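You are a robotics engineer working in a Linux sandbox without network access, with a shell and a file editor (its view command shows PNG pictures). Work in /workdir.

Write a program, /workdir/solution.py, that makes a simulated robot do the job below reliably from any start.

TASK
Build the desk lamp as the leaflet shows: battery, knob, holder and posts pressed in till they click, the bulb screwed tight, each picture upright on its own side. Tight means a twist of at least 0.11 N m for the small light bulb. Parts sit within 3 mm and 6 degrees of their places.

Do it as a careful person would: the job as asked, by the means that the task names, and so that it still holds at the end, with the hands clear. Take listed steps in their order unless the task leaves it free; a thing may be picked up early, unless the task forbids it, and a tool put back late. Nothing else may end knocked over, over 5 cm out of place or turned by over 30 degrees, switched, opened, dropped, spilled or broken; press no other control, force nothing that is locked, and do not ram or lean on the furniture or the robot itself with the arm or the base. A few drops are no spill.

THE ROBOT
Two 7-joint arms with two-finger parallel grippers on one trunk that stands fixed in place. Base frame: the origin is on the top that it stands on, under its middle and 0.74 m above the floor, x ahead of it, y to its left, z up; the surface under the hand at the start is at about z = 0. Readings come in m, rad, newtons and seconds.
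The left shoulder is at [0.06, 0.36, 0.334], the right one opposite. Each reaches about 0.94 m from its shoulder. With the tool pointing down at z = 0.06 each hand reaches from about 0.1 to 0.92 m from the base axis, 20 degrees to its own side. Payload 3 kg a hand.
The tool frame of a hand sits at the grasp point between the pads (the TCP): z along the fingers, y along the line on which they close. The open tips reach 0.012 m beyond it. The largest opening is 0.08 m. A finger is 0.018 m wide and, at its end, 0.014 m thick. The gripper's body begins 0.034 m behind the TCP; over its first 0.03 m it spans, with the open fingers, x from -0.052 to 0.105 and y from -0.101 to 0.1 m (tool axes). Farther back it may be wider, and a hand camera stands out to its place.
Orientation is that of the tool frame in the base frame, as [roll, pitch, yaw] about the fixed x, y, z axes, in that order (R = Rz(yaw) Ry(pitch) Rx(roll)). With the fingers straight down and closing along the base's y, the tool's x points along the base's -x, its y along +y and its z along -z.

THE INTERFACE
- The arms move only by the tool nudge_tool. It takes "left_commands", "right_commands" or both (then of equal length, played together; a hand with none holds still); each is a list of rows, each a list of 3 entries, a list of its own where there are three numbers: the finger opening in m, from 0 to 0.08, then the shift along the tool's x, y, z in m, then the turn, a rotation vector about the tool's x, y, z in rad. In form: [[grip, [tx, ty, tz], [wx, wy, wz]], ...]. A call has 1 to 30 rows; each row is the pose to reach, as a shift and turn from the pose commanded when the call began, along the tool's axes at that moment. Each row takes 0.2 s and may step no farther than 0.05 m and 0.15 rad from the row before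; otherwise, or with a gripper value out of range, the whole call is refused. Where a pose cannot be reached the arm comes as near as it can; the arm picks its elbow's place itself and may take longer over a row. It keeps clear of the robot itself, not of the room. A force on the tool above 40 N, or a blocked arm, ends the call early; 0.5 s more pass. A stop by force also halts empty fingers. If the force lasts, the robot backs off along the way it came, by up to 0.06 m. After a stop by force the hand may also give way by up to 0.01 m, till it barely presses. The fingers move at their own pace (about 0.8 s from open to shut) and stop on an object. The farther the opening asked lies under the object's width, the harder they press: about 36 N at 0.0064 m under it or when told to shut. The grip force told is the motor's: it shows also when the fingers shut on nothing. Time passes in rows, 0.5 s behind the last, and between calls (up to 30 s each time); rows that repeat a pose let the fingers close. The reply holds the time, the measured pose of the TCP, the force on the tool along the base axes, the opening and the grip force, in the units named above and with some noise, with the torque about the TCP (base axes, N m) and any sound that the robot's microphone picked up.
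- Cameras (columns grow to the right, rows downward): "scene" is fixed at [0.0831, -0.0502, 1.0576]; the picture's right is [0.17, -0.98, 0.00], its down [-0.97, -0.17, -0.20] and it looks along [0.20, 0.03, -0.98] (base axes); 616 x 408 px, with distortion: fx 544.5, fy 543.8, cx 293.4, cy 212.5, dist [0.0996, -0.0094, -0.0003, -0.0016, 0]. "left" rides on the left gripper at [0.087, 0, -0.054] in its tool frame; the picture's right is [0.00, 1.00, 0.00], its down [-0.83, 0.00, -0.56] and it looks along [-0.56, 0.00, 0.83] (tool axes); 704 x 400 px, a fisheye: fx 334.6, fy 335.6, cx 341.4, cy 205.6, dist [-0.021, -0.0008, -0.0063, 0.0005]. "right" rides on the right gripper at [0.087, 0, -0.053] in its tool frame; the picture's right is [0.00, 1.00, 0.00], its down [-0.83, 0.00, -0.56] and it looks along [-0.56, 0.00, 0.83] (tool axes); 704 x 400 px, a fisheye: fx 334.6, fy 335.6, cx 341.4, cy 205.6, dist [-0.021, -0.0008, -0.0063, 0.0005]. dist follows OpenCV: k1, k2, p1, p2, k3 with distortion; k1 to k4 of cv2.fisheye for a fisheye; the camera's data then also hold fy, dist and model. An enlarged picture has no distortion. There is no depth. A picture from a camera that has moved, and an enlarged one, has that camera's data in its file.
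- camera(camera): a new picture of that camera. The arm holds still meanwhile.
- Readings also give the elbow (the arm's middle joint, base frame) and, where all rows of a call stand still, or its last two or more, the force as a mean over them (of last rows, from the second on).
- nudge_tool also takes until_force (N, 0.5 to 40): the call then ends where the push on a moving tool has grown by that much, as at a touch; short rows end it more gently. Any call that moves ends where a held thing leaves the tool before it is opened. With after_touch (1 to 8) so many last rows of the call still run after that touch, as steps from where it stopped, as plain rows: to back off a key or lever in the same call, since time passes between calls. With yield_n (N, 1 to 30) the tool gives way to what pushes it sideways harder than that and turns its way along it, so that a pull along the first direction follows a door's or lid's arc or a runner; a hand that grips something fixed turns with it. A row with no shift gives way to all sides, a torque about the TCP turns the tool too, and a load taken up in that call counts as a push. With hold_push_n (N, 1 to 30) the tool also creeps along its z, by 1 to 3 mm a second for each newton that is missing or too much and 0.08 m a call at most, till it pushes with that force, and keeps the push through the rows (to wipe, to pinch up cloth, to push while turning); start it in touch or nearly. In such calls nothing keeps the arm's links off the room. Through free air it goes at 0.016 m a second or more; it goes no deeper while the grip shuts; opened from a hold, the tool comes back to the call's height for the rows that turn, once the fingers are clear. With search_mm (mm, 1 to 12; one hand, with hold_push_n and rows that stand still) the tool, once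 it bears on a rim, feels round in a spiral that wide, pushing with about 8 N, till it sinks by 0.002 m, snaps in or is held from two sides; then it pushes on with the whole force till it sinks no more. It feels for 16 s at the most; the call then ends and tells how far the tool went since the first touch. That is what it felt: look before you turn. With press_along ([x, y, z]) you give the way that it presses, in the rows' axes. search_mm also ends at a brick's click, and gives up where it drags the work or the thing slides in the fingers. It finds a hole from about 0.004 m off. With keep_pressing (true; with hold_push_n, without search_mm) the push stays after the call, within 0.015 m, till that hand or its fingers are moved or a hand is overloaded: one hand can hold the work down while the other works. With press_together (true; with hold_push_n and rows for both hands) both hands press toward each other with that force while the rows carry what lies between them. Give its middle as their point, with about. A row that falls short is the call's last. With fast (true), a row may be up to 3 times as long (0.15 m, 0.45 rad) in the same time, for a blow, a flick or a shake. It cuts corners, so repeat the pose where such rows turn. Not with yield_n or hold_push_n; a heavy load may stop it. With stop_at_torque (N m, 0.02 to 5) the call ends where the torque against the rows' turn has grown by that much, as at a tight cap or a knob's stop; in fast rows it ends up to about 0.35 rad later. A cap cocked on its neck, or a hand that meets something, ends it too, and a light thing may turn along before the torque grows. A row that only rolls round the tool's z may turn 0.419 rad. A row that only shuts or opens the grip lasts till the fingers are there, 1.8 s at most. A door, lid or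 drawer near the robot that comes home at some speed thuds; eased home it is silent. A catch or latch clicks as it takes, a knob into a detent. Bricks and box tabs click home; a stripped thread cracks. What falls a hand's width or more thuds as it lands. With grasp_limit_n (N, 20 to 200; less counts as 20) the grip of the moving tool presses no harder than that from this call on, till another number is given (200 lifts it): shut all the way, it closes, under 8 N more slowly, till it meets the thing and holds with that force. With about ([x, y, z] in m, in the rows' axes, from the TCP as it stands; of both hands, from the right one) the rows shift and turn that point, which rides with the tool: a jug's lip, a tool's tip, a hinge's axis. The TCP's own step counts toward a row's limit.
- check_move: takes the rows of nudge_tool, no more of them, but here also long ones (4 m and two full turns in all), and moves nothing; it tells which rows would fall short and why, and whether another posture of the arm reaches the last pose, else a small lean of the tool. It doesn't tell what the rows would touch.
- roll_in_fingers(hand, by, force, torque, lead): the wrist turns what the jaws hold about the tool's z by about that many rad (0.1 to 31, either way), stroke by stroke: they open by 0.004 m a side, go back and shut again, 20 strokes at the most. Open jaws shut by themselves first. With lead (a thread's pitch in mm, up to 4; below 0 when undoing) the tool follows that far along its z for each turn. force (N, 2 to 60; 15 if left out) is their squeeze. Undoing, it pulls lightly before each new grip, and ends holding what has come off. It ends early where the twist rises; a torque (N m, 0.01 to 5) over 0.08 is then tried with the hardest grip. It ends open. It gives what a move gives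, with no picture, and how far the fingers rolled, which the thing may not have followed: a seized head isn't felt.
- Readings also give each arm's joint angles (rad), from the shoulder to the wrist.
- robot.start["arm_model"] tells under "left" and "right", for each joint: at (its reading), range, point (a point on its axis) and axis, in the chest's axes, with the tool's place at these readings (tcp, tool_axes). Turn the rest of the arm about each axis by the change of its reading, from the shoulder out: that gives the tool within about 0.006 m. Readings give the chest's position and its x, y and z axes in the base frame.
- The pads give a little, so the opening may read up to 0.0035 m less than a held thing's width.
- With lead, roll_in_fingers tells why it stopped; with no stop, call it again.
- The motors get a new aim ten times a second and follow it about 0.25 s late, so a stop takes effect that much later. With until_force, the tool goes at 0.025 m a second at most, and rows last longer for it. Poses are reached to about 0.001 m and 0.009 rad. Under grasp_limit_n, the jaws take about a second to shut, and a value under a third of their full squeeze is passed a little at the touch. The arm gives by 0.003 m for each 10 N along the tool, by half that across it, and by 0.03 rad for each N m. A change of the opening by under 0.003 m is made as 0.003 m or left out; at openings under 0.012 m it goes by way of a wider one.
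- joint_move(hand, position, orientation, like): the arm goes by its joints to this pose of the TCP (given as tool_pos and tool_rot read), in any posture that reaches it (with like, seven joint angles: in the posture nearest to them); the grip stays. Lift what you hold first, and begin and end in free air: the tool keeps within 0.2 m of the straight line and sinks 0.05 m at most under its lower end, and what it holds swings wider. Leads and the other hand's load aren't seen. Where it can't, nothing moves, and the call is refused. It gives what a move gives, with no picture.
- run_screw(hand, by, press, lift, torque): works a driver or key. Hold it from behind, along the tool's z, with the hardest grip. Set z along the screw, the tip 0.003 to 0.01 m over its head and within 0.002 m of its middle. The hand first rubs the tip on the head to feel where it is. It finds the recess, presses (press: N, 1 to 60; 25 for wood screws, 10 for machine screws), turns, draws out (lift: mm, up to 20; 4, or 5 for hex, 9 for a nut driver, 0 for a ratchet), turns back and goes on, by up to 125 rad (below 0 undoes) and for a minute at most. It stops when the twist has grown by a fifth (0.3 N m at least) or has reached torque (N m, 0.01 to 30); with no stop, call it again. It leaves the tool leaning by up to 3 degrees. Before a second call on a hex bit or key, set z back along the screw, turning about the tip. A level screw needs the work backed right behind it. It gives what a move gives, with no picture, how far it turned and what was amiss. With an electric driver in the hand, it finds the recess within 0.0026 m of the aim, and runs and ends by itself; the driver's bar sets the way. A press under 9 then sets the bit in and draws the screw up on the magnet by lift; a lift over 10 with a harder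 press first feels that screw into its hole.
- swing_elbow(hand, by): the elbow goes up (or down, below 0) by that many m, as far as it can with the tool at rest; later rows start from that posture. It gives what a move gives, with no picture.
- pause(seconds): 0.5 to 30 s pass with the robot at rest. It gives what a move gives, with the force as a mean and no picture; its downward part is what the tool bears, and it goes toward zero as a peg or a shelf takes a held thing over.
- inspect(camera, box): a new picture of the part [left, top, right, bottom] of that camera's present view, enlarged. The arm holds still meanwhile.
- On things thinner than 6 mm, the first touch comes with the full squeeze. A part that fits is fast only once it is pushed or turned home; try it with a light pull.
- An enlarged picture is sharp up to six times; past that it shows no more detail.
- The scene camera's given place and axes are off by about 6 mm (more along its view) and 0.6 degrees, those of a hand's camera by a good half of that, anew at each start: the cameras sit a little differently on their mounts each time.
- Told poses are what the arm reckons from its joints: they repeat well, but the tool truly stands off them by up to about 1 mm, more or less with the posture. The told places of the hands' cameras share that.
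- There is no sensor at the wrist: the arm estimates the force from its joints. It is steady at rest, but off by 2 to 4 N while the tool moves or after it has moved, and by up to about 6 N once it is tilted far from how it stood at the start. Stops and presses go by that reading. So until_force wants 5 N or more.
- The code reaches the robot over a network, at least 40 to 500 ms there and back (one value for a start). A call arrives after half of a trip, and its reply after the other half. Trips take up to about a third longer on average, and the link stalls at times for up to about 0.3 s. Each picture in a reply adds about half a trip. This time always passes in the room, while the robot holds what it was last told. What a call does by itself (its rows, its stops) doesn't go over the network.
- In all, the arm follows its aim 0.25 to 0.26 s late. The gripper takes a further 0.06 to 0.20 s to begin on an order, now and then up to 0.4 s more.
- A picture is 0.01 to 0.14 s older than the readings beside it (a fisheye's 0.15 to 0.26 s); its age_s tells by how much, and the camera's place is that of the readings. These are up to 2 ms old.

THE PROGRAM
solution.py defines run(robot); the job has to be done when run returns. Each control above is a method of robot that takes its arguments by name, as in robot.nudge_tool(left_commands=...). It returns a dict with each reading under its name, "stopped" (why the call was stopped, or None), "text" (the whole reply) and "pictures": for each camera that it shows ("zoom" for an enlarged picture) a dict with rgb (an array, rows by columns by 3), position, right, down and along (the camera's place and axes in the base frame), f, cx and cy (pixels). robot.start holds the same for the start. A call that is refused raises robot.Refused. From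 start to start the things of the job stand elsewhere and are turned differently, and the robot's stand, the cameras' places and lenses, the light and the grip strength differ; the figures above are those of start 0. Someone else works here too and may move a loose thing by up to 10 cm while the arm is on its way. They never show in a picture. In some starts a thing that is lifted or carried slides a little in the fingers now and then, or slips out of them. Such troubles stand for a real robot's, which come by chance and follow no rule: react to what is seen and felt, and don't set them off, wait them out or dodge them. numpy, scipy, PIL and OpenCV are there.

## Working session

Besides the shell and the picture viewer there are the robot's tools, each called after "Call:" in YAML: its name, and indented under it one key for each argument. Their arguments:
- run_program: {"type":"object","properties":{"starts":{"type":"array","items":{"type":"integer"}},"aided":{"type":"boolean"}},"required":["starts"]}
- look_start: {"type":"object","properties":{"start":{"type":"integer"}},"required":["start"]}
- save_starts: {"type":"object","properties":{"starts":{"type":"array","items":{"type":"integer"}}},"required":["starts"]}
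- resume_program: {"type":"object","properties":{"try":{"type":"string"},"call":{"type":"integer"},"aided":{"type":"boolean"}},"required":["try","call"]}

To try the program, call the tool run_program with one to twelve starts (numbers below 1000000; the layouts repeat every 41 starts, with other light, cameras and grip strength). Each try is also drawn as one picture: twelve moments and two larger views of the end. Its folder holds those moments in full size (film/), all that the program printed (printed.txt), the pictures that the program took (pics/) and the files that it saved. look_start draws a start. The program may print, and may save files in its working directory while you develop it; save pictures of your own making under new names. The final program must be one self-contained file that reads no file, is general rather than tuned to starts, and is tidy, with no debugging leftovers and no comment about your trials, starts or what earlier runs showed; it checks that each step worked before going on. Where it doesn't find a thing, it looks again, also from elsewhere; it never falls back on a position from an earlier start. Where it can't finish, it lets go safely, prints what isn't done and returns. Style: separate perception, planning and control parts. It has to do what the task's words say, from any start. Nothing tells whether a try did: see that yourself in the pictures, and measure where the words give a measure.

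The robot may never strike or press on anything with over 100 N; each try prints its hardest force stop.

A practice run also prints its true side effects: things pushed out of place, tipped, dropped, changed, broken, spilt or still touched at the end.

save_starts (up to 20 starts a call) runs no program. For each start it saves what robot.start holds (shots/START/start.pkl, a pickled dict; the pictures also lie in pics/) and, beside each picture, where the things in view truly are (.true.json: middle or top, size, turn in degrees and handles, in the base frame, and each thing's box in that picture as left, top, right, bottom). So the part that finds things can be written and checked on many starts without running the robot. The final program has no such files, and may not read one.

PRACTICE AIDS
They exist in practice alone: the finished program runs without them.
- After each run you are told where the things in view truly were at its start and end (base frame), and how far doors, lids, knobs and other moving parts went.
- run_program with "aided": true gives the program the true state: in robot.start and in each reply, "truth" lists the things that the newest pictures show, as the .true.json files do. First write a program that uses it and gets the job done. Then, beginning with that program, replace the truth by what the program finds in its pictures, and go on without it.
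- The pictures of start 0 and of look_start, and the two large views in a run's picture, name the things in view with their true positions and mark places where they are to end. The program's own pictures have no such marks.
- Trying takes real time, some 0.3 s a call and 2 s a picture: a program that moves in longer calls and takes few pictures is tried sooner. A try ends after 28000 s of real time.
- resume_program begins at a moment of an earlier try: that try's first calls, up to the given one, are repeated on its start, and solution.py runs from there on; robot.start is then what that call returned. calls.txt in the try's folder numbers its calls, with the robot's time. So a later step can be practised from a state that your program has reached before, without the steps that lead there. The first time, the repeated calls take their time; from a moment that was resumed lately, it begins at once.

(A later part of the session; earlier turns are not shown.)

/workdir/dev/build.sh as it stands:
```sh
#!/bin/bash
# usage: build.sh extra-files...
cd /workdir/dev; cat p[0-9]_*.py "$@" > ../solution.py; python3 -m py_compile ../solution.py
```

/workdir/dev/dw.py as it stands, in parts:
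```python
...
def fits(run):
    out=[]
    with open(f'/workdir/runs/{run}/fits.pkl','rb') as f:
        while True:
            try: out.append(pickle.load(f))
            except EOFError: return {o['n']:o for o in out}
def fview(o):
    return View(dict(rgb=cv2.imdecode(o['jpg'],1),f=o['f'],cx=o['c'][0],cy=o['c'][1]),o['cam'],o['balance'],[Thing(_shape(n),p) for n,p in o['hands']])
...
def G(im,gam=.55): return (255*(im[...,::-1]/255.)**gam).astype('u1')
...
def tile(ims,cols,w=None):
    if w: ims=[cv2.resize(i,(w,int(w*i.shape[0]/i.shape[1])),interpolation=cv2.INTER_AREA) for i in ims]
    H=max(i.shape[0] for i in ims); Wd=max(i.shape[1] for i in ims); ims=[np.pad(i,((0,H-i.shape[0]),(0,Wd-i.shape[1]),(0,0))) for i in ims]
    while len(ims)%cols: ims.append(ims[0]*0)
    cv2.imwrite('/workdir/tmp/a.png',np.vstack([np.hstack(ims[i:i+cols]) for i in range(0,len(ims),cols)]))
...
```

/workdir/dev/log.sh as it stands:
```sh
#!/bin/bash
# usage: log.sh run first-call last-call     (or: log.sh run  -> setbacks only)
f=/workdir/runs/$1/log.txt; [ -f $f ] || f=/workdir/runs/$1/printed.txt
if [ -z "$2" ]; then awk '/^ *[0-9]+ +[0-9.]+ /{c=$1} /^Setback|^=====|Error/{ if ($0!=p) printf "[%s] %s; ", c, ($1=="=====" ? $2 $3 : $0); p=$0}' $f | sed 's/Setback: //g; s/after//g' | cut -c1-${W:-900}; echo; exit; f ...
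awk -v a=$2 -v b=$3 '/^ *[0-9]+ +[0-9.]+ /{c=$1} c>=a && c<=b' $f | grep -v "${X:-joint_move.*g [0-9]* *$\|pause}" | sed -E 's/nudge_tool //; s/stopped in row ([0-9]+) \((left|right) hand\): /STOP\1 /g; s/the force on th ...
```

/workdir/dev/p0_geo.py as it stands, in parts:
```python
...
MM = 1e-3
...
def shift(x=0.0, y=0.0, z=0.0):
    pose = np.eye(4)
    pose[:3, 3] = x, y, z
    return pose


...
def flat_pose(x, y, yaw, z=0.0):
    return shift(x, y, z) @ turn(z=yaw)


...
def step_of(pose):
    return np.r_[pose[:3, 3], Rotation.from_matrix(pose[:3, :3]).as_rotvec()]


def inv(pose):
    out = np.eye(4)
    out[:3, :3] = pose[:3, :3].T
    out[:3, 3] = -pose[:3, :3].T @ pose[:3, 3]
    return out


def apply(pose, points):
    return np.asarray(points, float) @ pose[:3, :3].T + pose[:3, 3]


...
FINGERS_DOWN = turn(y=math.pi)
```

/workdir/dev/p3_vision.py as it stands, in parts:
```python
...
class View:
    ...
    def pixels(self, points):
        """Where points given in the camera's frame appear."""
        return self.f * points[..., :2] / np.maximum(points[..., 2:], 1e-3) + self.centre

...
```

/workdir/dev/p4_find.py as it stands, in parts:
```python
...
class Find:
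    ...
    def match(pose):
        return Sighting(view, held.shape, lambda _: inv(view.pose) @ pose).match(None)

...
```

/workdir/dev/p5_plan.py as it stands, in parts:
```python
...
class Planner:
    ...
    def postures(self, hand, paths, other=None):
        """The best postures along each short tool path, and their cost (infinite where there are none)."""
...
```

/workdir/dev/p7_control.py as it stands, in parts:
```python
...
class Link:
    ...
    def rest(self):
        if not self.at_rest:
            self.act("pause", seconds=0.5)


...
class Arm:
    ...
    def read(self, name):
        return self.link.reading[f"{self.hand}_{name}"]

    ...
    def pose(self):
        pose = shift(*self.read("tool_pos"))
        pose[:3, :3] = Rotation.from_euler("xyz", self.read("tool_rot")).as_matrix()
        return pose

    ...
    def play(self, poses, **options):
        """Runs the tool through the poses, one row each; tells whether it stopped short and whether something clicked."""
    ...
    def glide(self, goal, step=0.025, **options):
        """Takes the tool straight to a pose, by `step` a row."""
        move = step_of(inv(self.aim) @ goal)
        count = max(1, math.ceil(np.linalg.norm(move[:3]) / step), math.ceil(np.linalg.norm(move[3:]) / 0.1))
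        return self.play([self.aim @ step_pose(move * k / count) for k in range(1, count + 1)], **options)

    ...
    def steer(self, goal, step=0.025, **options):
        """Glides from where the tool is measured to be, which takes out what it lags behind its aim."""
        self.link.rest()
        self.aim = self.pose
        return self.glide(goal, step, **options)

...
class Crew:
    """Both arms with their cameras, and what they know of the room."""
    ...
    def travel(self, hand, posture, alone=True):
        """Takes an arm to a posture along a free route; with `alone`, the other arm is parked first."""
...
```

View /workdir/tmp/a.png

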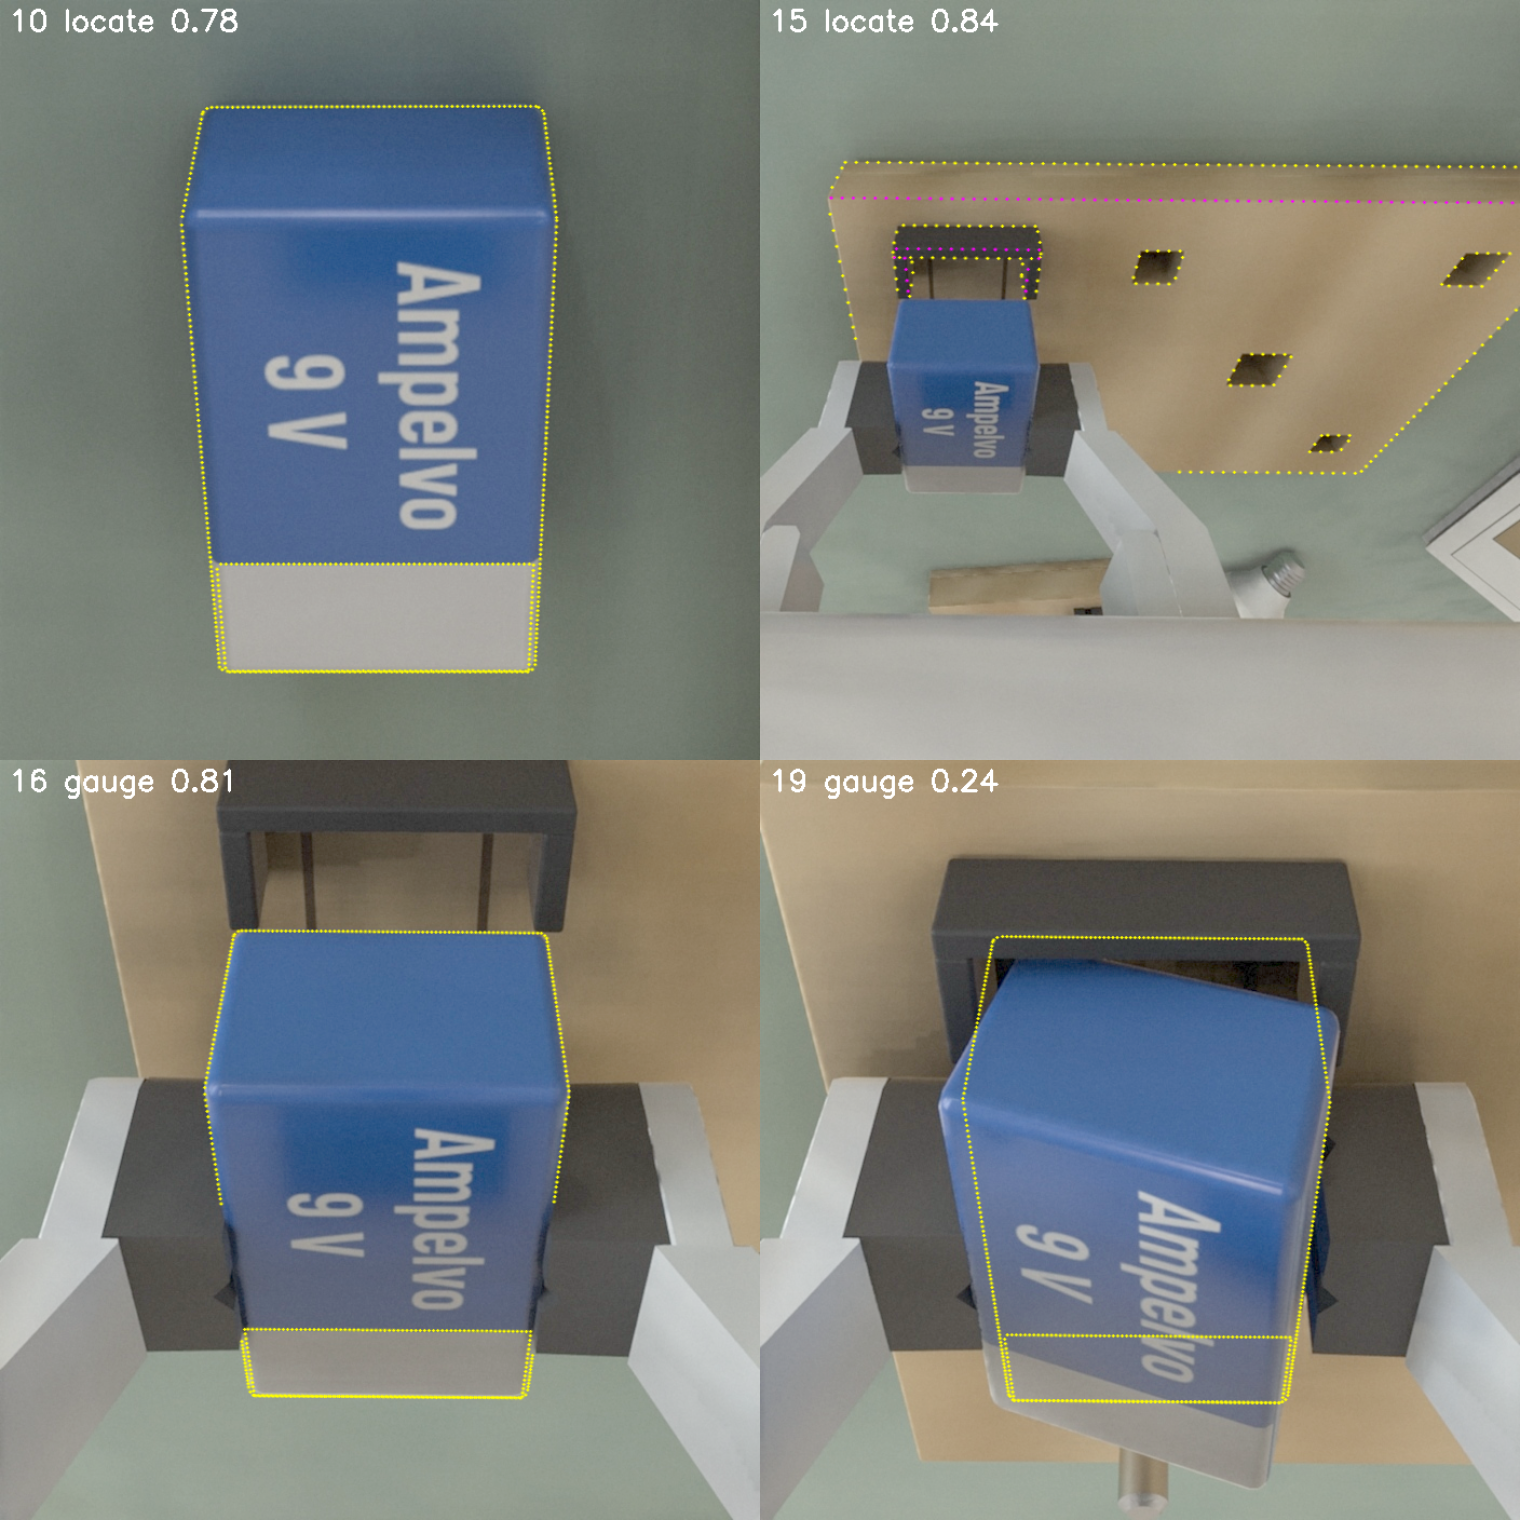

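```bash
cd /workdir/dev; cat > /tmp/t.py <<'EOF'
import re,glob,numpy as np
np.set_printoptions(precision=1,suppress=True,linewidth=200)
R={}
for f in sorted(glob.glob('/workdir/runs/015_*/printed.txt')):
    seq=[];part=''
    for l in open(f):
        if l.startswith('====='): part=l.split()[1]; seq=[]
        m=re.match(r' *(\d+) +[\d.]+ seat +(\w+) +nudge_tool \[(.*?)\].*rows \d+ \[(.*?)\](.*)',l)
        if m:
            v=np.array(m[4].split(),float); seq.append((v,np.array(m[3].split(),float)))
            if len(seq)==4:
                print(f[-18:-12],part[:6].ljust(6),m[1],' '.join('(%4.1f %4.1f|%3.0f %3.0f %3.0f)'%(*s[0][:2],*s[0][3:]) for s in seq[1:]),'dz',round(seq[2][1][2]-seq[3][1][2],1))
EOF
python3 /tmp/t.py; ./log.sh 015_start2 205 228; ./log.sh 015_start5 520 566 | grep -v "travel"
```

```text
start1 batter 95 (-0.5 -0.3| -1  -6  -2) (-0.3 -0.3| -1   3  -2) (-0.8  0.8| -1   3  -2) dz 4.3
start1 knob   134 ( 3.2  0.0| -2   6   2) ( 0.2  0.4|  2  -4   1) ( 4.3 -0.6|  2  -4   1) dz 10.1
start1 holder 224 (-0.3 -0.1|  1   1  -0) ( 0.7  0.3|  1   1  -0) (-0.5  0.0|  1   1  -0) dz 6.6
start2 batter 92 ( 0.3  0.0|  4  -5  -3) ( 0.2 -0.1| -3   1  -4) ( 0.5  0.2| -3   1   6) dz 3.1
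start2 knob   128 (-0.1 -0.5| -0   2  -5) ( 0.1  0.3|  2  -7   6) (-0.1  0.5|  1   2  -3) dz 11.6
start2 holder 215 (-0.1  0.0| -0  -2   1) ( 0.0  0.2| -0   6  -8) ( 0.1  0.3| -0  -2   1) dz 6.2
start3 batter 94 ( 0.1  0.2|  1   6   0) ( 0.4  0.2|  1  -3  -1) ( 0.2 -0.8| -0  -2  -1) dz 1.5
start4 batter 93 (-4.2  0.1|  0  -7   0) (-1.0 -0.0| -3   5  -1) (-6.0 -0.1|  5   2   1) dz 0.4
start4 knob   132 (-0.2 -0.1| -1   0   6) (-0.1  0.2|  5  -7  -2) (-0.7 -0.2| -1   0  -3) dz 9.4
start4 holder 232 ( 0.3 -0.3|  1  -0  -0) (-0.3  0.6|  1  -0  -0) (-0.2  0.5|  1  -0  -0) dz 7.0
start4 bulb   309 ( 2.7 -0.3| -9 -15  -4) (-0.7 -0.2| -1  -3  -4) ( 1.6  0.1|  6   4   5) dz 9.0
start4 post   421 ( 0.6  0.1| -0  -7  -4) ( 0.0 -0.6| -1   5   5) ( 0.1  0.8| -1   5  -4) dz 11.1
start4 post   458 (-0.1 -0.1| -4  -1  -3) (-0.2 -0.3|  3  -6   5) ( 0.1  0.5|  0   6  -3) dz 11.3
start4 post   492 ( 0.1  0.2|  1  -1  -6) (-0.0 -0.4|  1   0   3) ( 0.2 -0.3|  1   0   3) dz 10.6
start4 post   528 ( 0.1 -0.1| -1   1  -1) (-0.3  0.0| -1   1  -1) ( 0.8  0.5| -0  -1   8) dz 10.1
start4 tree   572 (-0.0 -0.3| -4  -4   1) ( 0.0 -0.4|  1   4   1) ( 0.3  0.7| -4  -4   1) dz 110.0
start4 rocket 621 (-7.1 -0.1| -4   2   2) ( 5.1 -0.1|  0   0   0) (-4.1 -0.1| -4   5   7) dz 18.3
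start5 batter 96 ( 0.2 -0.1|  2  -3  -4) ( 0.1 -1.0|  2  -3  -4) (-0.7  0.6| -5   2   5) dz 1.4
start5 knob   130 (-0.1 -0.2|  6   6  -5) (-0.3  1.0| -6  -0   6) (-0.1 -0.5|  3  -5  -3) dz 11.3
start5 holder 193 (-0.1  0.3| -2   6   4) ( 0.1 -0.4|  3   0  -4) ( 0.2 -0.4|  2  -1   4) dz 7.2
start5 bulb   247 (-0.4  0.4|  1  -3   5) (-0.1 -0.1|  2  -3  -4) ( 0.5 -0.1|  2   6   5) dz 9.5
start5 post   349 (-0.3  0.5| -0  -2  -1) ( 0.4 -0.0| -0  -2  -1) ( 0.5 -0.1| -0  -2  -1) dz 11.6
start5 post   385 (-0.8 -0.3|  1   5   4) ( 0.6 -0.2| -3  -1  -4) (-0.4  0.5| -3  -2   6) dz 9.8
start5 post   421 (-0.3 -0.1|  2  -0   3) ( 0.2  1.0| -5   3   3) ( 0.7 -0.6|  3  -2  -6) dz 2.5
start5 post   457 ( 0.1  0.4|  5  -3  -1) (-0.5 -0.4| -2   1  -1) (-0.2  0.6| -2   1  -1) dz 11.7
start5 tree   499 (-0.1  0.4| -0   9  -4) (-0.6 -0.4|  3  -3  -4) (-0.9  0.0|  3  -3   5) dz 111.3
start5 rocket 547 ( 1.4 -0.3|  1  20   0) ( 5.2  0.0|  0   0   0) (-4.4 -1.2|  2  -8  -7) dz 18.0
 207 388.7 seat left [372. 97.8 66.2] F [0.1 2.4 -1.3] Mz 0.05 w 26.4 g 33 rows 1 [0.19 0.3 22.7 -0.3 -2.1 8.2] {'uf': 8.0} 
 fit 51 (call 209) locate BASE match 0.84 moved [-0.12 -0.0 -0.1 1.2 -0.1 -0.3]
 fit 52 (call 210) gauge HOLDER match 0.64 moved [0.04 -0. -0.0 -0.0 0.2 -0.9]
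 fit 53 (call 210) gauge HOLDER match 0.40 moved [-0.43 0.0 0.4 -0.8 7.7 -0.1]
 fit 54 (call 210) gauge HOLDER match 0.64 moved [0.04 -0. -0.0 -0.0 0.2 -0.9]
 211 392.1 seat left [371.7 98. 57. ] F [0.2 2.7 -1.6] Mz 0.02 w 26.4 g 34 rows 1 [-0.06 0.0 9.0 -0.0 -2.1 0.5] {'uf': 8.0} 
 213 394.1 seat left [371.8 98.3 54.6] F [0.2 2.3 -1.5] Mz 0.05 w 26.4 g 33 rows 1 [0.02 0.1 1.9 -0.1 5.7 -8.4] 
 215 396.6 seat left [371.7 97.8 48.4] F [0. 1.5 -3.1] Mz 0.10 w 26.2 g 33 rows 1 [0.12 0.3 13.6 -0.0 -2.1 0.5] {'uf': 8.0} STOP1 force
 217 400.3 seat left [372.2 97.2 44.4] F [1.3 0.1 -2.9] Mz 0.07 w 26.0 g 32 rows 9 [-0.02 -0.0 17.6 -0.0 -1.1 0.5] {'uf': 32.0} STOP9 force
 219 402.4 relax left [371.8 97.3 44.8] F [1.2 1. -3.3] Mz 0.07 w 26.0 g 33 rows 1 [-0.28 -0.2 -0.2 -0. -2. 0.0] 
 fit 55 (call 221) gauge HOLDER match 0.49 moved [-0.42 0. -1.5 4.4 -24.1 0.1]
 fit 56 (call 221) gauge HOLDER match 0.49 moved [-0.32 -0.0 0.4 4.5 35.0 0.5]
 fit 57 (call 221) gauge HOLDER match 0.49 moved [-0.43 -0.0 0.4 4.5 -23.9 0.2 ]
 222 405.4 seat left [371.3 99. 63.2] F [-0.2 1.7 -6.7] Mz 0.06 w 25.7 g 33 rows 1 [0.38 -0.6 -18. -2.4 21.9 0.4 ] 
Setback: the holder didn't go in
 223 407.7 travel left [372.3 98.5 223.7] F [-0.4 1.6 -6.2] Mz -0.01 w 25.7 g 33 rows 6 [3.2 -0.18 -159.9 0. 0. 0. ] 
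 226 419.9 travel left [371.2 97.8 87.7] F [-1. 1.9 -4.5] Mz 0.10 w 25.5 g 33 rows 6 [-3.16 -0.4 139.9 0. 0. 0. ] {'uf': 10.0} 
 fit 58 (call 228) locate BASE match 0.01 moved [-0.38 0.0 0. -0.0 -0.0 -5.3 ]
Setback: the base isn't where it was
 520 856.8 pick left [433.1 343.8 149.1] F [0.1 0.9 -2.1] Mz -0.14 w 2.3 g 44 rows 4 [11.63 -0.1 -43.4 0. 0. 0. ] 
 fit 120 (call 525) locate [('Solid match 0.81 moved [0.75 -0.5 -0.0 -1.2 -2.2 -0.4]
 fit 121 (call 528) gauge_panel [('Solid match 0.76 moved [0.56 -1.3 -0.9 1.3 1.4 -2.6]
 fit 122 (call 528) gauge_panel rocket match 0.71 moved [-2.06 0. -2.3 -0. -1.5 0. ]
 fit 123 (call 529) gauge_panel rocket match 0.82 moved [0. -0.25 -0.1 1.9 1.7 -4.5]
 530 872.9 seat left [321.6 111.3 240.2] F [-1.5 -0.1 -1.9] Mz -0.13 w 2.3 g 44 rows 2 [-4.63 -0.4 24.6 -1.5 -1.9 0.6] {'uf': 8.0} 
 fit 124 (call 532) locate [('Solid match 0.78 moved [-0.13 0.1 0.0 -0.4 -0.5 -0.4]
 fit 125 (call 533) gauge_panel [('Solid match 0.73 moved [0.86 -1.3 -1.0 2.2 1.4 -5.3]
 fit 126 (call 533) gauge_panel rocket match 0.36 moved [-3.55 0. -2.0 -0. -22.3 0. ]
 fit 127 (call 534) gauge_panel rocket match 0.72 moved [-0.02 0.0 0.0 -1.8 0.4 0.8]
 535 876.5 seat left [320.3 110.8 236.1] F [-0.3 -0.2 -2.1] Mz -0.02 w 2.3 g 44 rows 1 [1.42 -0.2 10.4 0.5 19.5 0.3] {'uf': 8.0} STOP1 force
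 536 877.3 seat left [320. 110.8 256.7] F [-1. 0.6 -2. ] Mz -0.19 w 2.3 g 45 rows 1 [5.22 0.0 -19.3 0. 0. 0. ] 
Setback: the rocket met something over its seat
 fit 128 (call 542) locate [('Solid match 0.72 moved [0.64 1.0 0. 1.2 -1.8 5.7]
 fit 129 (call 545) gauge_panel [('Solid match 0.32 moved [0.8 -0.63 -0.4 1.0 0.3 5.9]
 fit 130 (call 545) gauge_panel rocket match 0.10 moved [-1.56 0. -1.2 0. 7.5 -0. ]
 fit 131 (call 546) gauge_panel rocket match 0.64 moved [-0.1 -0.01 0.2 0.0 -1.0 0.3]
 547 897.5 seat left [332.6 111.1 238.7] F [0.1 0.2 -0.5] Mz -0.19 w 2.3 g 44 rows 1 [-4.4 -1.22 22.8 2.1 -7.8 -6.5] {'uf': 8.0} 
 fit 132 (call 549) locate [('Solid match 0.48 moved [-0.56 0.2 -0.0 1.7 -0.4 4.8]
 fit 133 (call 550) gauge_panel [('Solid match 0.26 moved [-0. 0.29 -0.9 3.1 0.6 -1.2 ]
 fit 134 (call 550) gauge_panel rocket match 0.06 moved [1.81 -0. 0.2 0. 16.7 -0. ]
 fit 135 (call 551) gauge_panel rocket match 0.70 moved [-0.11 0. 0.3 0.5 0.4 -0.8]
 552 900.9 seat left [332.7 110.5 238.8] F [0.4 0.2 0.4] Mz -0.07 w 2.3 g 44 rows 1 [-4.01 0.4 7.8 4.7 -15.6 0.6 ] {'uf': 8.0} STOP1 force
 553 901.7 seat left [332.5 110.9 258.2] F [0.6 0.7 -1.2] Mz -0.11 w 2.3 g 43 rows 1 [5.53 0.0 -19.2 0. 0. 0. ] 
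Setback: the rocket met something over its seat
 fit 136 (call 559) locate [('Solid match 0.44 moved [0.4 0.64 0.0 -3.8 -1.7 -7.3 ]
 fit 137 (call 562) gauge_panel [('Solid match 0.14 moved [0.24 0.4 -0.4 -0.8 0.1 -0.5]
 fit 138 (call 562) gauge_panel rocket match 0.02 moved [0.14 -0. 0.6 -0. -3.8 -0. ]
 fit 139 (call 563) gauge_panel rocket match 0.76 moved [0.18 0.0 0.4 0.3 -0.1 -0.6]
 564 921.3 seat left [319.3 108.7 240.2] F [-1.3 0.3 -1.8] Mz -0.14 w 2.3 g 44 rows 1 [-8.07 -3.0 20.0 1.6 1.6 4.3] {'uf': 8.0} 
 fit 140 (call 566) locate [('Solid match 0.18 moved [1.95 0.6 0.3 -0.4 -0.7 -9.1]
Setback: the base isn't where it was
```

```bash
cd /workdir/dev; grep -n -i "snap\|click\|heard" ../runs/015_start2/texts.txt | head; grep -A0 -n "^--- 21[789]" ../runs/015_start2/texts.txt; ./log.sh 015_start5 511 520;  python3 dw.py 015_start5 "[122,123,126,127,130,134]" 3 520
```

```text
1512:heard: snap
2093:heard: snap
3674:--- 217 nudge_tool
--
3696:--- 218 pause
--
3718:--- 219 nudge_tool
 511 845.6 travel left [436.5 327.3 162.1] F [-0.6 0.9 -2.5] Mz -0.13 w 13.5 g 0 rows 2 [-10.37 0.1 38.6 0. 0. 0. ] {'uf': 10.0} 
 512 847.0 set_grip left [436.5 327.4 162.1] F [-0.6 0.9 -2.6] Mz -0.17 w 60.6 g 0 rows 1 [0. 0. 0. 0. 0. 0.] 
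 fit 119 (call 514) locate RACK match 0.97 moved [-0.77 0.7 0.2 -0.8 -0.3 2.3]
 515 850.1 close_on left [435.2 334.6 138.4] F [-1.1 -0.3 -2.6] Mz -0.18 w 14.0 g 0 rows 2 [0.89 -0.3 25.0 -2.1 -0.6 -0.0] {'uf': 8.0} 
 517 853.2 close_on left [433.6 343.6 104.1] F [-0.4 0.7 -1.5] Mz -0.04 w 14.0 g 0 rows 2 [0.1 -0.21 35.4 0.4 -0.7 -1.9] {'uf': 8.0} 
 518 854.3 set_grip left [433.7 343.6 104. ] F [0.1 0.8 -1.5] Mz -0.05 w 2.3 g 44 rows 1 [0. 0. 0. 0. 0. 0.] 
 520 856.8 pick left [433.1 343.8 149.1] F [0.1 0.9 -2.1] Mz -0.14 w 2.3 g 44 rows 4 [11.63 -0.1 -43.4 0. 0. 0. ] 
```

View /workdir/tmp/a.png

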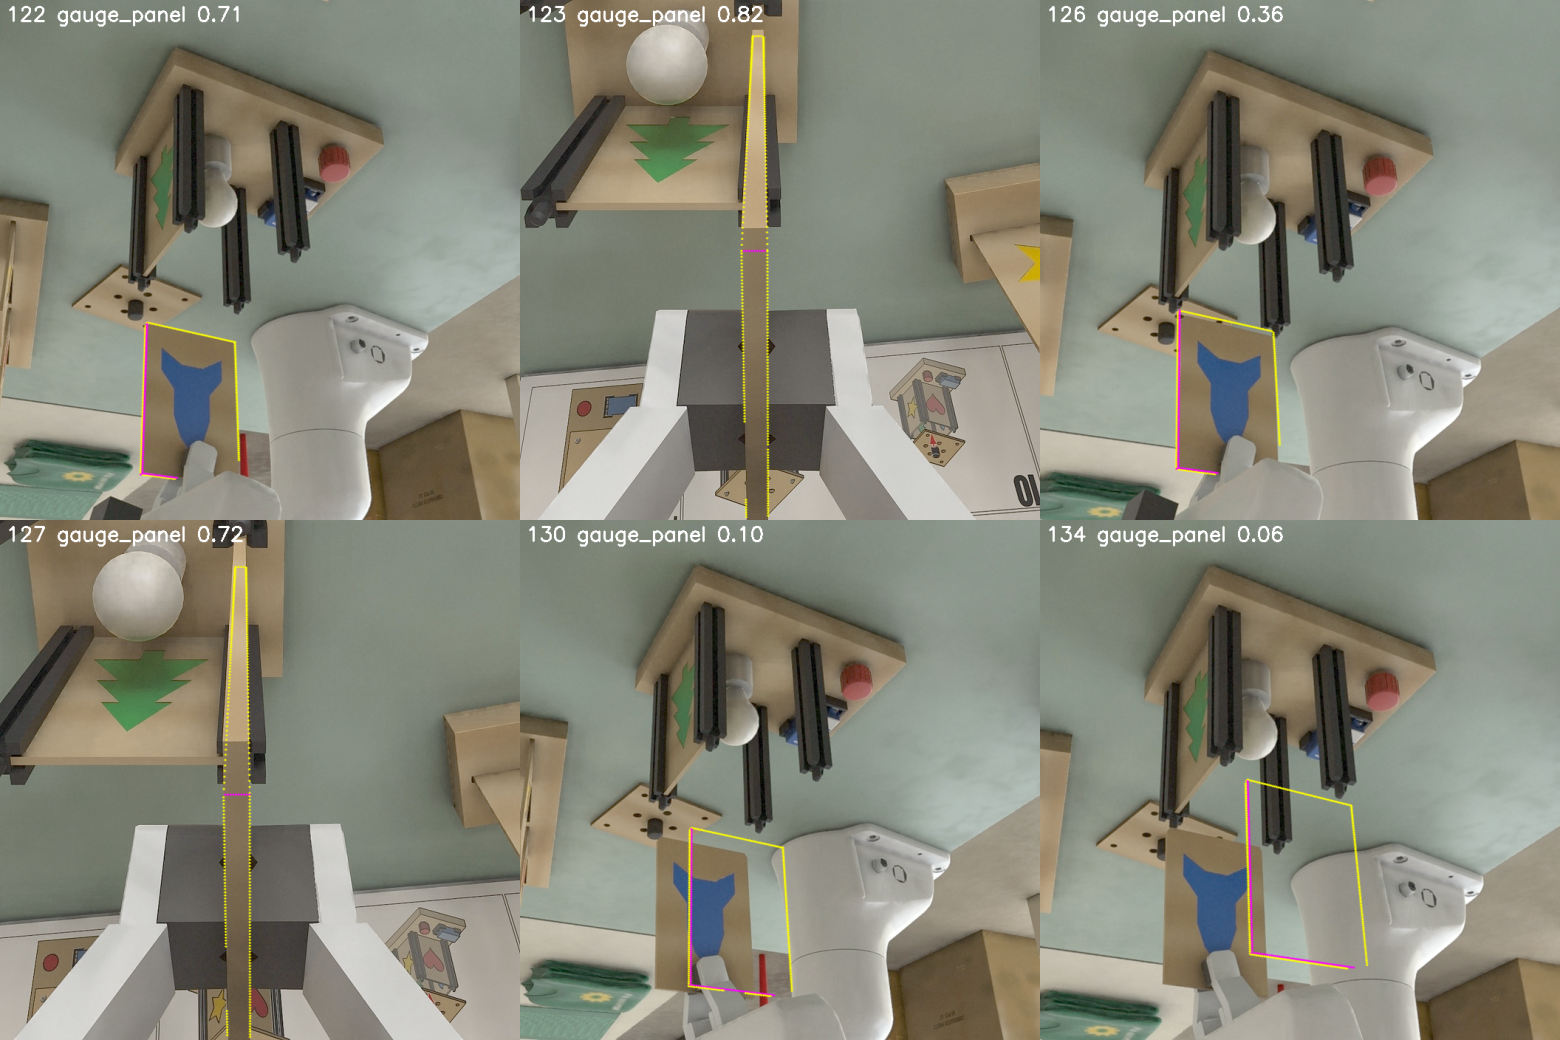

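```bash
cd /workdir/dev; cat > /tmp/t.py <<'EOF'
import sys; sys.argv=['x']
exec(open('/workdir/dev/dw.py').read())
ims=[]
def crop(o,p,h,k):
    v=fview(o); x,y=v.pixels(apply(inv(v.pose)@o['pose'],np.array([p])*MM))[0]
    im=np.pad(G(v.rgb),((h,h),(h,h),(0,0)))[int(y):int(y)+2*h,int(x):int(x)+2*h]; im=cv2.resize(im,None,fx=k,fy=k,interpolation=cv2.INTER_CUBIC)
    cv2.circle(im,(int((h+x%1+.5)*k),int((h+y%1+.5)*k)),2,(0,0,255),-1); return im
for run in ('015_start5','015_start4'):
    F=fits(run); ns=[n for n,o in F.items() if o['who']=='gauge_panel' and isinstance(o['shape'],str)][:6]
    for a,b in ((0,1),(4,5)):
        o=F[ns[a]]; print(run,o['n'],o['cam'][:3,3],apply(inv(o['pose']),o['cam'][:3,3])*1e3,o['f'])
        ims+=[crop(o,(s*35.5,0,0),30,4) for s in (-1,1)]
        o=F[ns[b]]; s=np.sign(apply(inv(o['pose']),o['cam'][:3,3])[0]); ims+=[crop(o,(s*35.5,0,z),30,4) for z in (0,109)]
tile(ims,8)
EOF
python3 /tmp/t.py; ./log.sh 015_start4 596 612 | grep -v travel
```

```text
015_start5 111 [0.67 0.05 0.42] [   1.22 -312.95  253.35] 1127.1
015_start5 122 [ 0.5 -0.3  0.4] [-193.64  398.85  230.4 ] 924.2
015_start4 125 [ 0.66 -0.01  0.42] [-136.72 -283.37  252.28] 1003.1
015_start4 136 [ 0.52 -0.23  0.4 ] [-191.06  395.35  229.86] 929.1
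 fit 134 (call 598) locate [('Solid match 0.81 moved [0.26 0.1 0.1 1.1 -1.3 0.2]
 fit 135 (call 601) gauge_panel [('Solid match 0.70 moved [3.25 0.3 2.4 -3.2 1.3 1.8]
 fit 136 (call 601) gauge_panel rocket match 0.74 moved [2.86 0. -2.8 -0. -1.7 0. ]
 fit 137 (call 602) gauge_panel rocket match 0.75 moved [-0. 0.1 0.09 -0.9 0.6 -0.3]
 603 1181.1 seat left [335.3 168.7 239.1] F [0.7 0.2 -0.1] Mz -0.02 w 2.4 g 44 rows 2 [-8.91 -0.0 24.7 2.7 -2.3 3.0] {'uf': 8.0} 
 fit 138 (call 605) locate [('Solid match 0.80 moved [-0.37 -0.1 0.2 -0.6 0.2 1.3 ]
 fit 139 (call 606) gauge_panel [('Solid match 0.36 moved [1.25 0.9 -0.4 -3.9 1.3 0.9]
 fit 140 (call 606) gauge_panel rocket match 0.56 moved [5.51 0. 0.7 -0. 0.2 0. ]
 fit 141 (call 607) gauge_panel rocket match 0.60 moved [0.08 0.0 -0.1 0.8 -0.3 -1.0]
 608 1186.2 seat left [336.4 168.8 238.3] F [0.2 1.3 3. ] Mz -0.01 w 2.4 g 44 rows 1 [-7.11 -0.0 7.8 -4.0 2.0 2.0] {'uf': 8.0} STOP1 force
 609 1187.3 seat left [336. 168.7 257.9] F [-0.2 0. 0. ] Mz -0.11 w 2.4 g 44 rows 1 [5.08 -0.1 -19.3 0. 0. 0. ] 
Setback: the rocket met something over its seat
```

View /workdir/tmp/a.png

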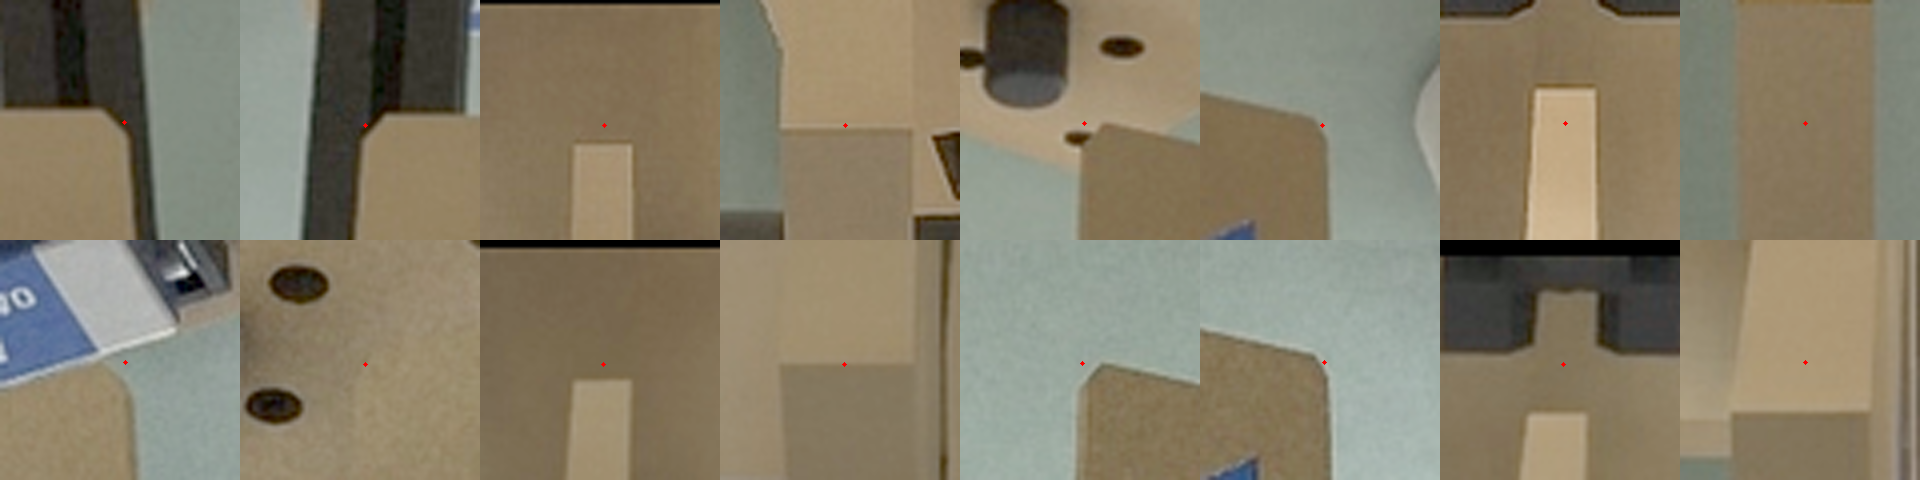

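```bash
cd /workdir/dev; cat > /tmp/x_servo.py <<'EOF'
def run(robot):
    np.set_printoptions(precision=2, suppress=True, linewidth=200)
    out = open('log.txt', 'w')
    c = Crew(robot); rng = np.random.default_rng(1)
    for hand, places in (('left', [(0.31, 0.04, 0.3), (0.42, 0.1, -1.0)]), ('right', [(0.25, 0.08, 0.0), (0.4, 0.0, 1.5)])):
        arm = c.arms[hand]
        for x, y, yaw in places:
            goal = flat_pose(x, y, yaw, 0.19) @ FINGERS_DOWN
            q, cost = c.planner.postures(hand, goal[None, None])
            c.travel(hand, q[0, 0])
            for trial in range(3):
                g = shift(*rng.normal(size=2) * 0.002, 0) @ goal
                def err(h=0):
                    c.link.rest(); e = arm.pose @ inv(shift(z=h) @ g)
                    return np.r_[(arm.pose[:3, 3] - g[:3, 3] - (0, 0, h)) * 1e3, step_of(e)[3:] * 1e3]
                arm.steer(shift(z=0.03) @ g); arm.steer(shift(z=0.008) @ g)
                line = []
                arm.steer(g); line.append(err())
                for k in range(3):
                    fix = g @ inv(arm.pose)
                    aim = fix @ arm.aim if k == 0 else shift(*(g[:3, 3] - arm.pose[:3, 3])) @ arm.aim
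                    arm.play([shift(z=0.008) @ aim] * 3 + [shift(z=0.004) @ aim, aim]); line.append(err())
                for k in range(2):
                    arm.glide(shift(z=-0.002) @ arm.aim); line.append(err(-0.002 * (k + 1)))
                print(hand[0], ' '.join('[%4.1f %4.1f %4.1f|%2.0f %2.0f %2.0f]' % tuple(e) for e in line), file=out, flush=True)
EOF
./build.sh /tmp/x_servo.py
```

```text
(no output)
```

Call:
run_program:
  starts: [3]
  aided: true

```text
start 3: the program ran to its end; ended at 236 s after 211 calls; force stops 0; side effects: none; picture: runs/016_start3/film.png
truly, at the start (base frame, m): lamp base middle [0.368, 0.014, 0.018], turned -93.0 degrees; green tree panel middle [0.483, 0.397, 0.059], turned -92.0 degrees; blue rocket panel middle [0.477, 0.233, 0.059], turned -92.0 degrees; yellow star panel middle [0.473, 0.151, 0.059], turned -92.0 degrees; red heart panel middle [0.477, 0.315, 0.059], turned -92.0 degrees; lamp roof middle [0.186, 0.211, 0.012], turned -62.0 degrees; corner post middle [0.368, -0.208, 0.072], turned -83.0 degrees; corner post middle [0.375, -0.259, 0.072], turned -83.0 degrees; corner post middle [0.382, -0.311, 0.072], turned -83.0 degrees; corner post middle [0.389, -0.363, 0.072], turned -83.0 degrees; bulb holder middle [0.139, -0.006, 0.014], turned -157.0 degrees; small light bulb middle [0.467, -0.2, 0.014], turned 25.0 degrees; lamp battery middle [0.344, -0.086, 0.009], turned -7.0 degrees; dimmer knob middle [0.188, -0.145, 0.009], turned 165.0 degrees; lamp leaflet middle [0.645, 0.046, 0.133], turned -91.0 degrees; panel stand middle [0.477, 0.274, 0.01], turned -92.0 degrees
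truly, at the end (base frame, m): lamp base middle [0.368, 0.014, 0.018], turned -93.0 degrees; green tree panel middle [0.483, 0.397, 0.059], turned -92.0 degrees; blue rocket panel middle [0.477, 0.233, 0.059], turned -92.0 degrees; yellow star panel middle [0.473, 0.151, 0.059], turned -92.0 degrees; red heart panel middle [0.477, 0.315, 0.059], turned -92.0 degrees; lamp roof middle [0.186, 0.211, 0.012], turned -62.0 degrees; corner post middle [0.368, -0.208, 0.072], turned -83.0 degrees; corner post middle [0.375, -0.259, 0.072], turned -83.0 degrees; corner post middle [0.382, -0.311, 0.072], turned -83.0 degrees; corner post middle [0.389, -0.363, 0.072], turned -83.0 degrees; bulb holder middle [0.139, -0.006, 0.014], turned -157.0 degrees; small light bulb middle [0.467, -0.2, 0.014], turned 25.0 degrees; lamp battery middle [0.344, -0.086, 0.009], turned -7.0 degrees; dimmer knob middle [0.188, -0.145, 0.009], turned 165.0 degrees; lamp leaflet middle [0.645, 0.046, 0.133], turned -91.0 degrees; panel stand middle [0.477, 0.274, 0.01], turned -92.0 degrees
```

```bash
cd /workdir; cat runs/016_start3/log.txt
```

```text
l [ 0.4 -0.1 -0.1|-1 -0  8] [ 0.2  0.1  0.0| 0  0 -1] [ 0.2  0.1  0.5| 0  0 -1] [-0.1 -0.5 -0.6| 0  0 -1] [-0.2 -0.5 -0.6| 0  0 -1] [ 0.0 -0.5 -0.6| 0  0 -1]
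l [-0.2 -0.2  0.7| 0  0 -1] [ 0.0 -0.1 -0.5| 0  0 -1] [-0.2  0.0  0.1| 0  0 -1] [ 0.1  0.3 -0.1| 0  0 -1] [ 0.3  0.3 -0.5| 0  0 -1] [ 0.3  0.5 -0.3| 0  0 -1]
l [ 0.2 -0.4 -0.3|-1 -0 -1] [-0.3 -0.1  0.5|-1 -0 -1] [-0.1  0.3  0.1|-1 -0 -1] [ 0.4 -0.1 -0.9|-1 -0 -1] [ 0.2  0.0 -0.6|-1 -0 -1] [-0.0  0.0 -0.9|-1 -0 -1]
l [ 1.1  0.1 -0.2|-0  4  0] [-0.4 -0.8  0.3|-0  4  0] [-0.1  0.3 -0.4|-0  4  0] [-0.0 -0.1  0.4|-0  4  0] [ 0.1  0.1  0.4|-0  4  0] [ 0.4  0.1  0.2|-0  4  0]
l [-0.3 -0.1 -0.2|-1  1  0] [ 0.3 -0.1  0.2|-1  1  0] [ 0.1  0.0 -0.1|-1  1  0] [-0.0  0.1  0.0|-1  1  0] [-0.0  0.3 -0.0|-1  1  0] [ 0.1  0.0  0.4|-1  1  0]
l [ 0.3 -0.2 -0.4|-1  1  0] [-0.2  0.0  0.6| 0 -6 -1] [ 0.0  0.0 -0.2| 0 -6 -1] [-0.1  0.0  0.1| 0 -6 -1] [-0.1 -0.1 -0.0| 0 -6 -1] [ 0.0  0.2 -0.0| 0 -6 -1]
r [-0.1 -0.2  0.1|-2 -2 -6] [-0.2 -0.5 -0.1| 7 -2  4] [ 0.1  0.3  0.6| 7 -2  4] [-0.2  0.3 -0.2| 7 -2  4] [-0.3  0.2 -0.4| 7 -2  4] [-0.3  0.3 -0.2| 7 -2  4]
r [-0.1  0.1  0.4|-0 -1  4] [-0.2  0.0 -0.1|-2 -2 -6] [-0.3 -0.2 -0.1|-2 -2 -6] [ 0.5  0.0  0.2|-2 -2 -6] [ 0.4  0.2  0.2|-2 -2 -6] [ 0.6 -0.1 -0.0|-2 -2 -6]
r [-0.1  0.2 -0.3| 6 -0 -5] [-0.2 -0.0  0.2|-4 -0  4] [-0.1  0.5 -0.5|-4 -0  4] [ 0.0 -0.5  0.2|-4 -0  4] [ 0.1 -0.6 -0.0|-4 -0  4] [ 0.0 -0.4  0.8|-4 -0  4]
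r [-0.0  0.0 -0.5| 0  1  3] [-0.1  0.1  0.3| 0  1 -5] [ 0.7  0.0 -0.4| 0  1 -5] [-0.1 -1.0  0.0| 0  1 -5] [-0.4 -0.7 -0.1| 0  1 -5] [-0.5 -0.3 -0.2| 0  1 -5]
r [ 0.4  0.6  0.3| 0  2 -6] [ 0.5 -0.4 -0.6|-0 -0  3] [-0.7  0.3  0.6| 0  2  3] [ 0.6 -0.4  0.1| 0  2  3] [ 0.4 -0.1 -0.0| 0  2  3] [ 0.3 -0.4 -0.0| 0  2  3]
r [ 0.0 -0.1  0.1| 1 -7 -6] [ 0.2  0.1 -0.2|-0 -1  3] [-0.5 -0.0 -0.1|-0 -1  3] [ 0.1  0.1  0.1|-0 -1  3] [ 0.0 -0.1  0.2|-0 -1  3] [ 0.3  0.2  0.6|-0 -1  3]
```

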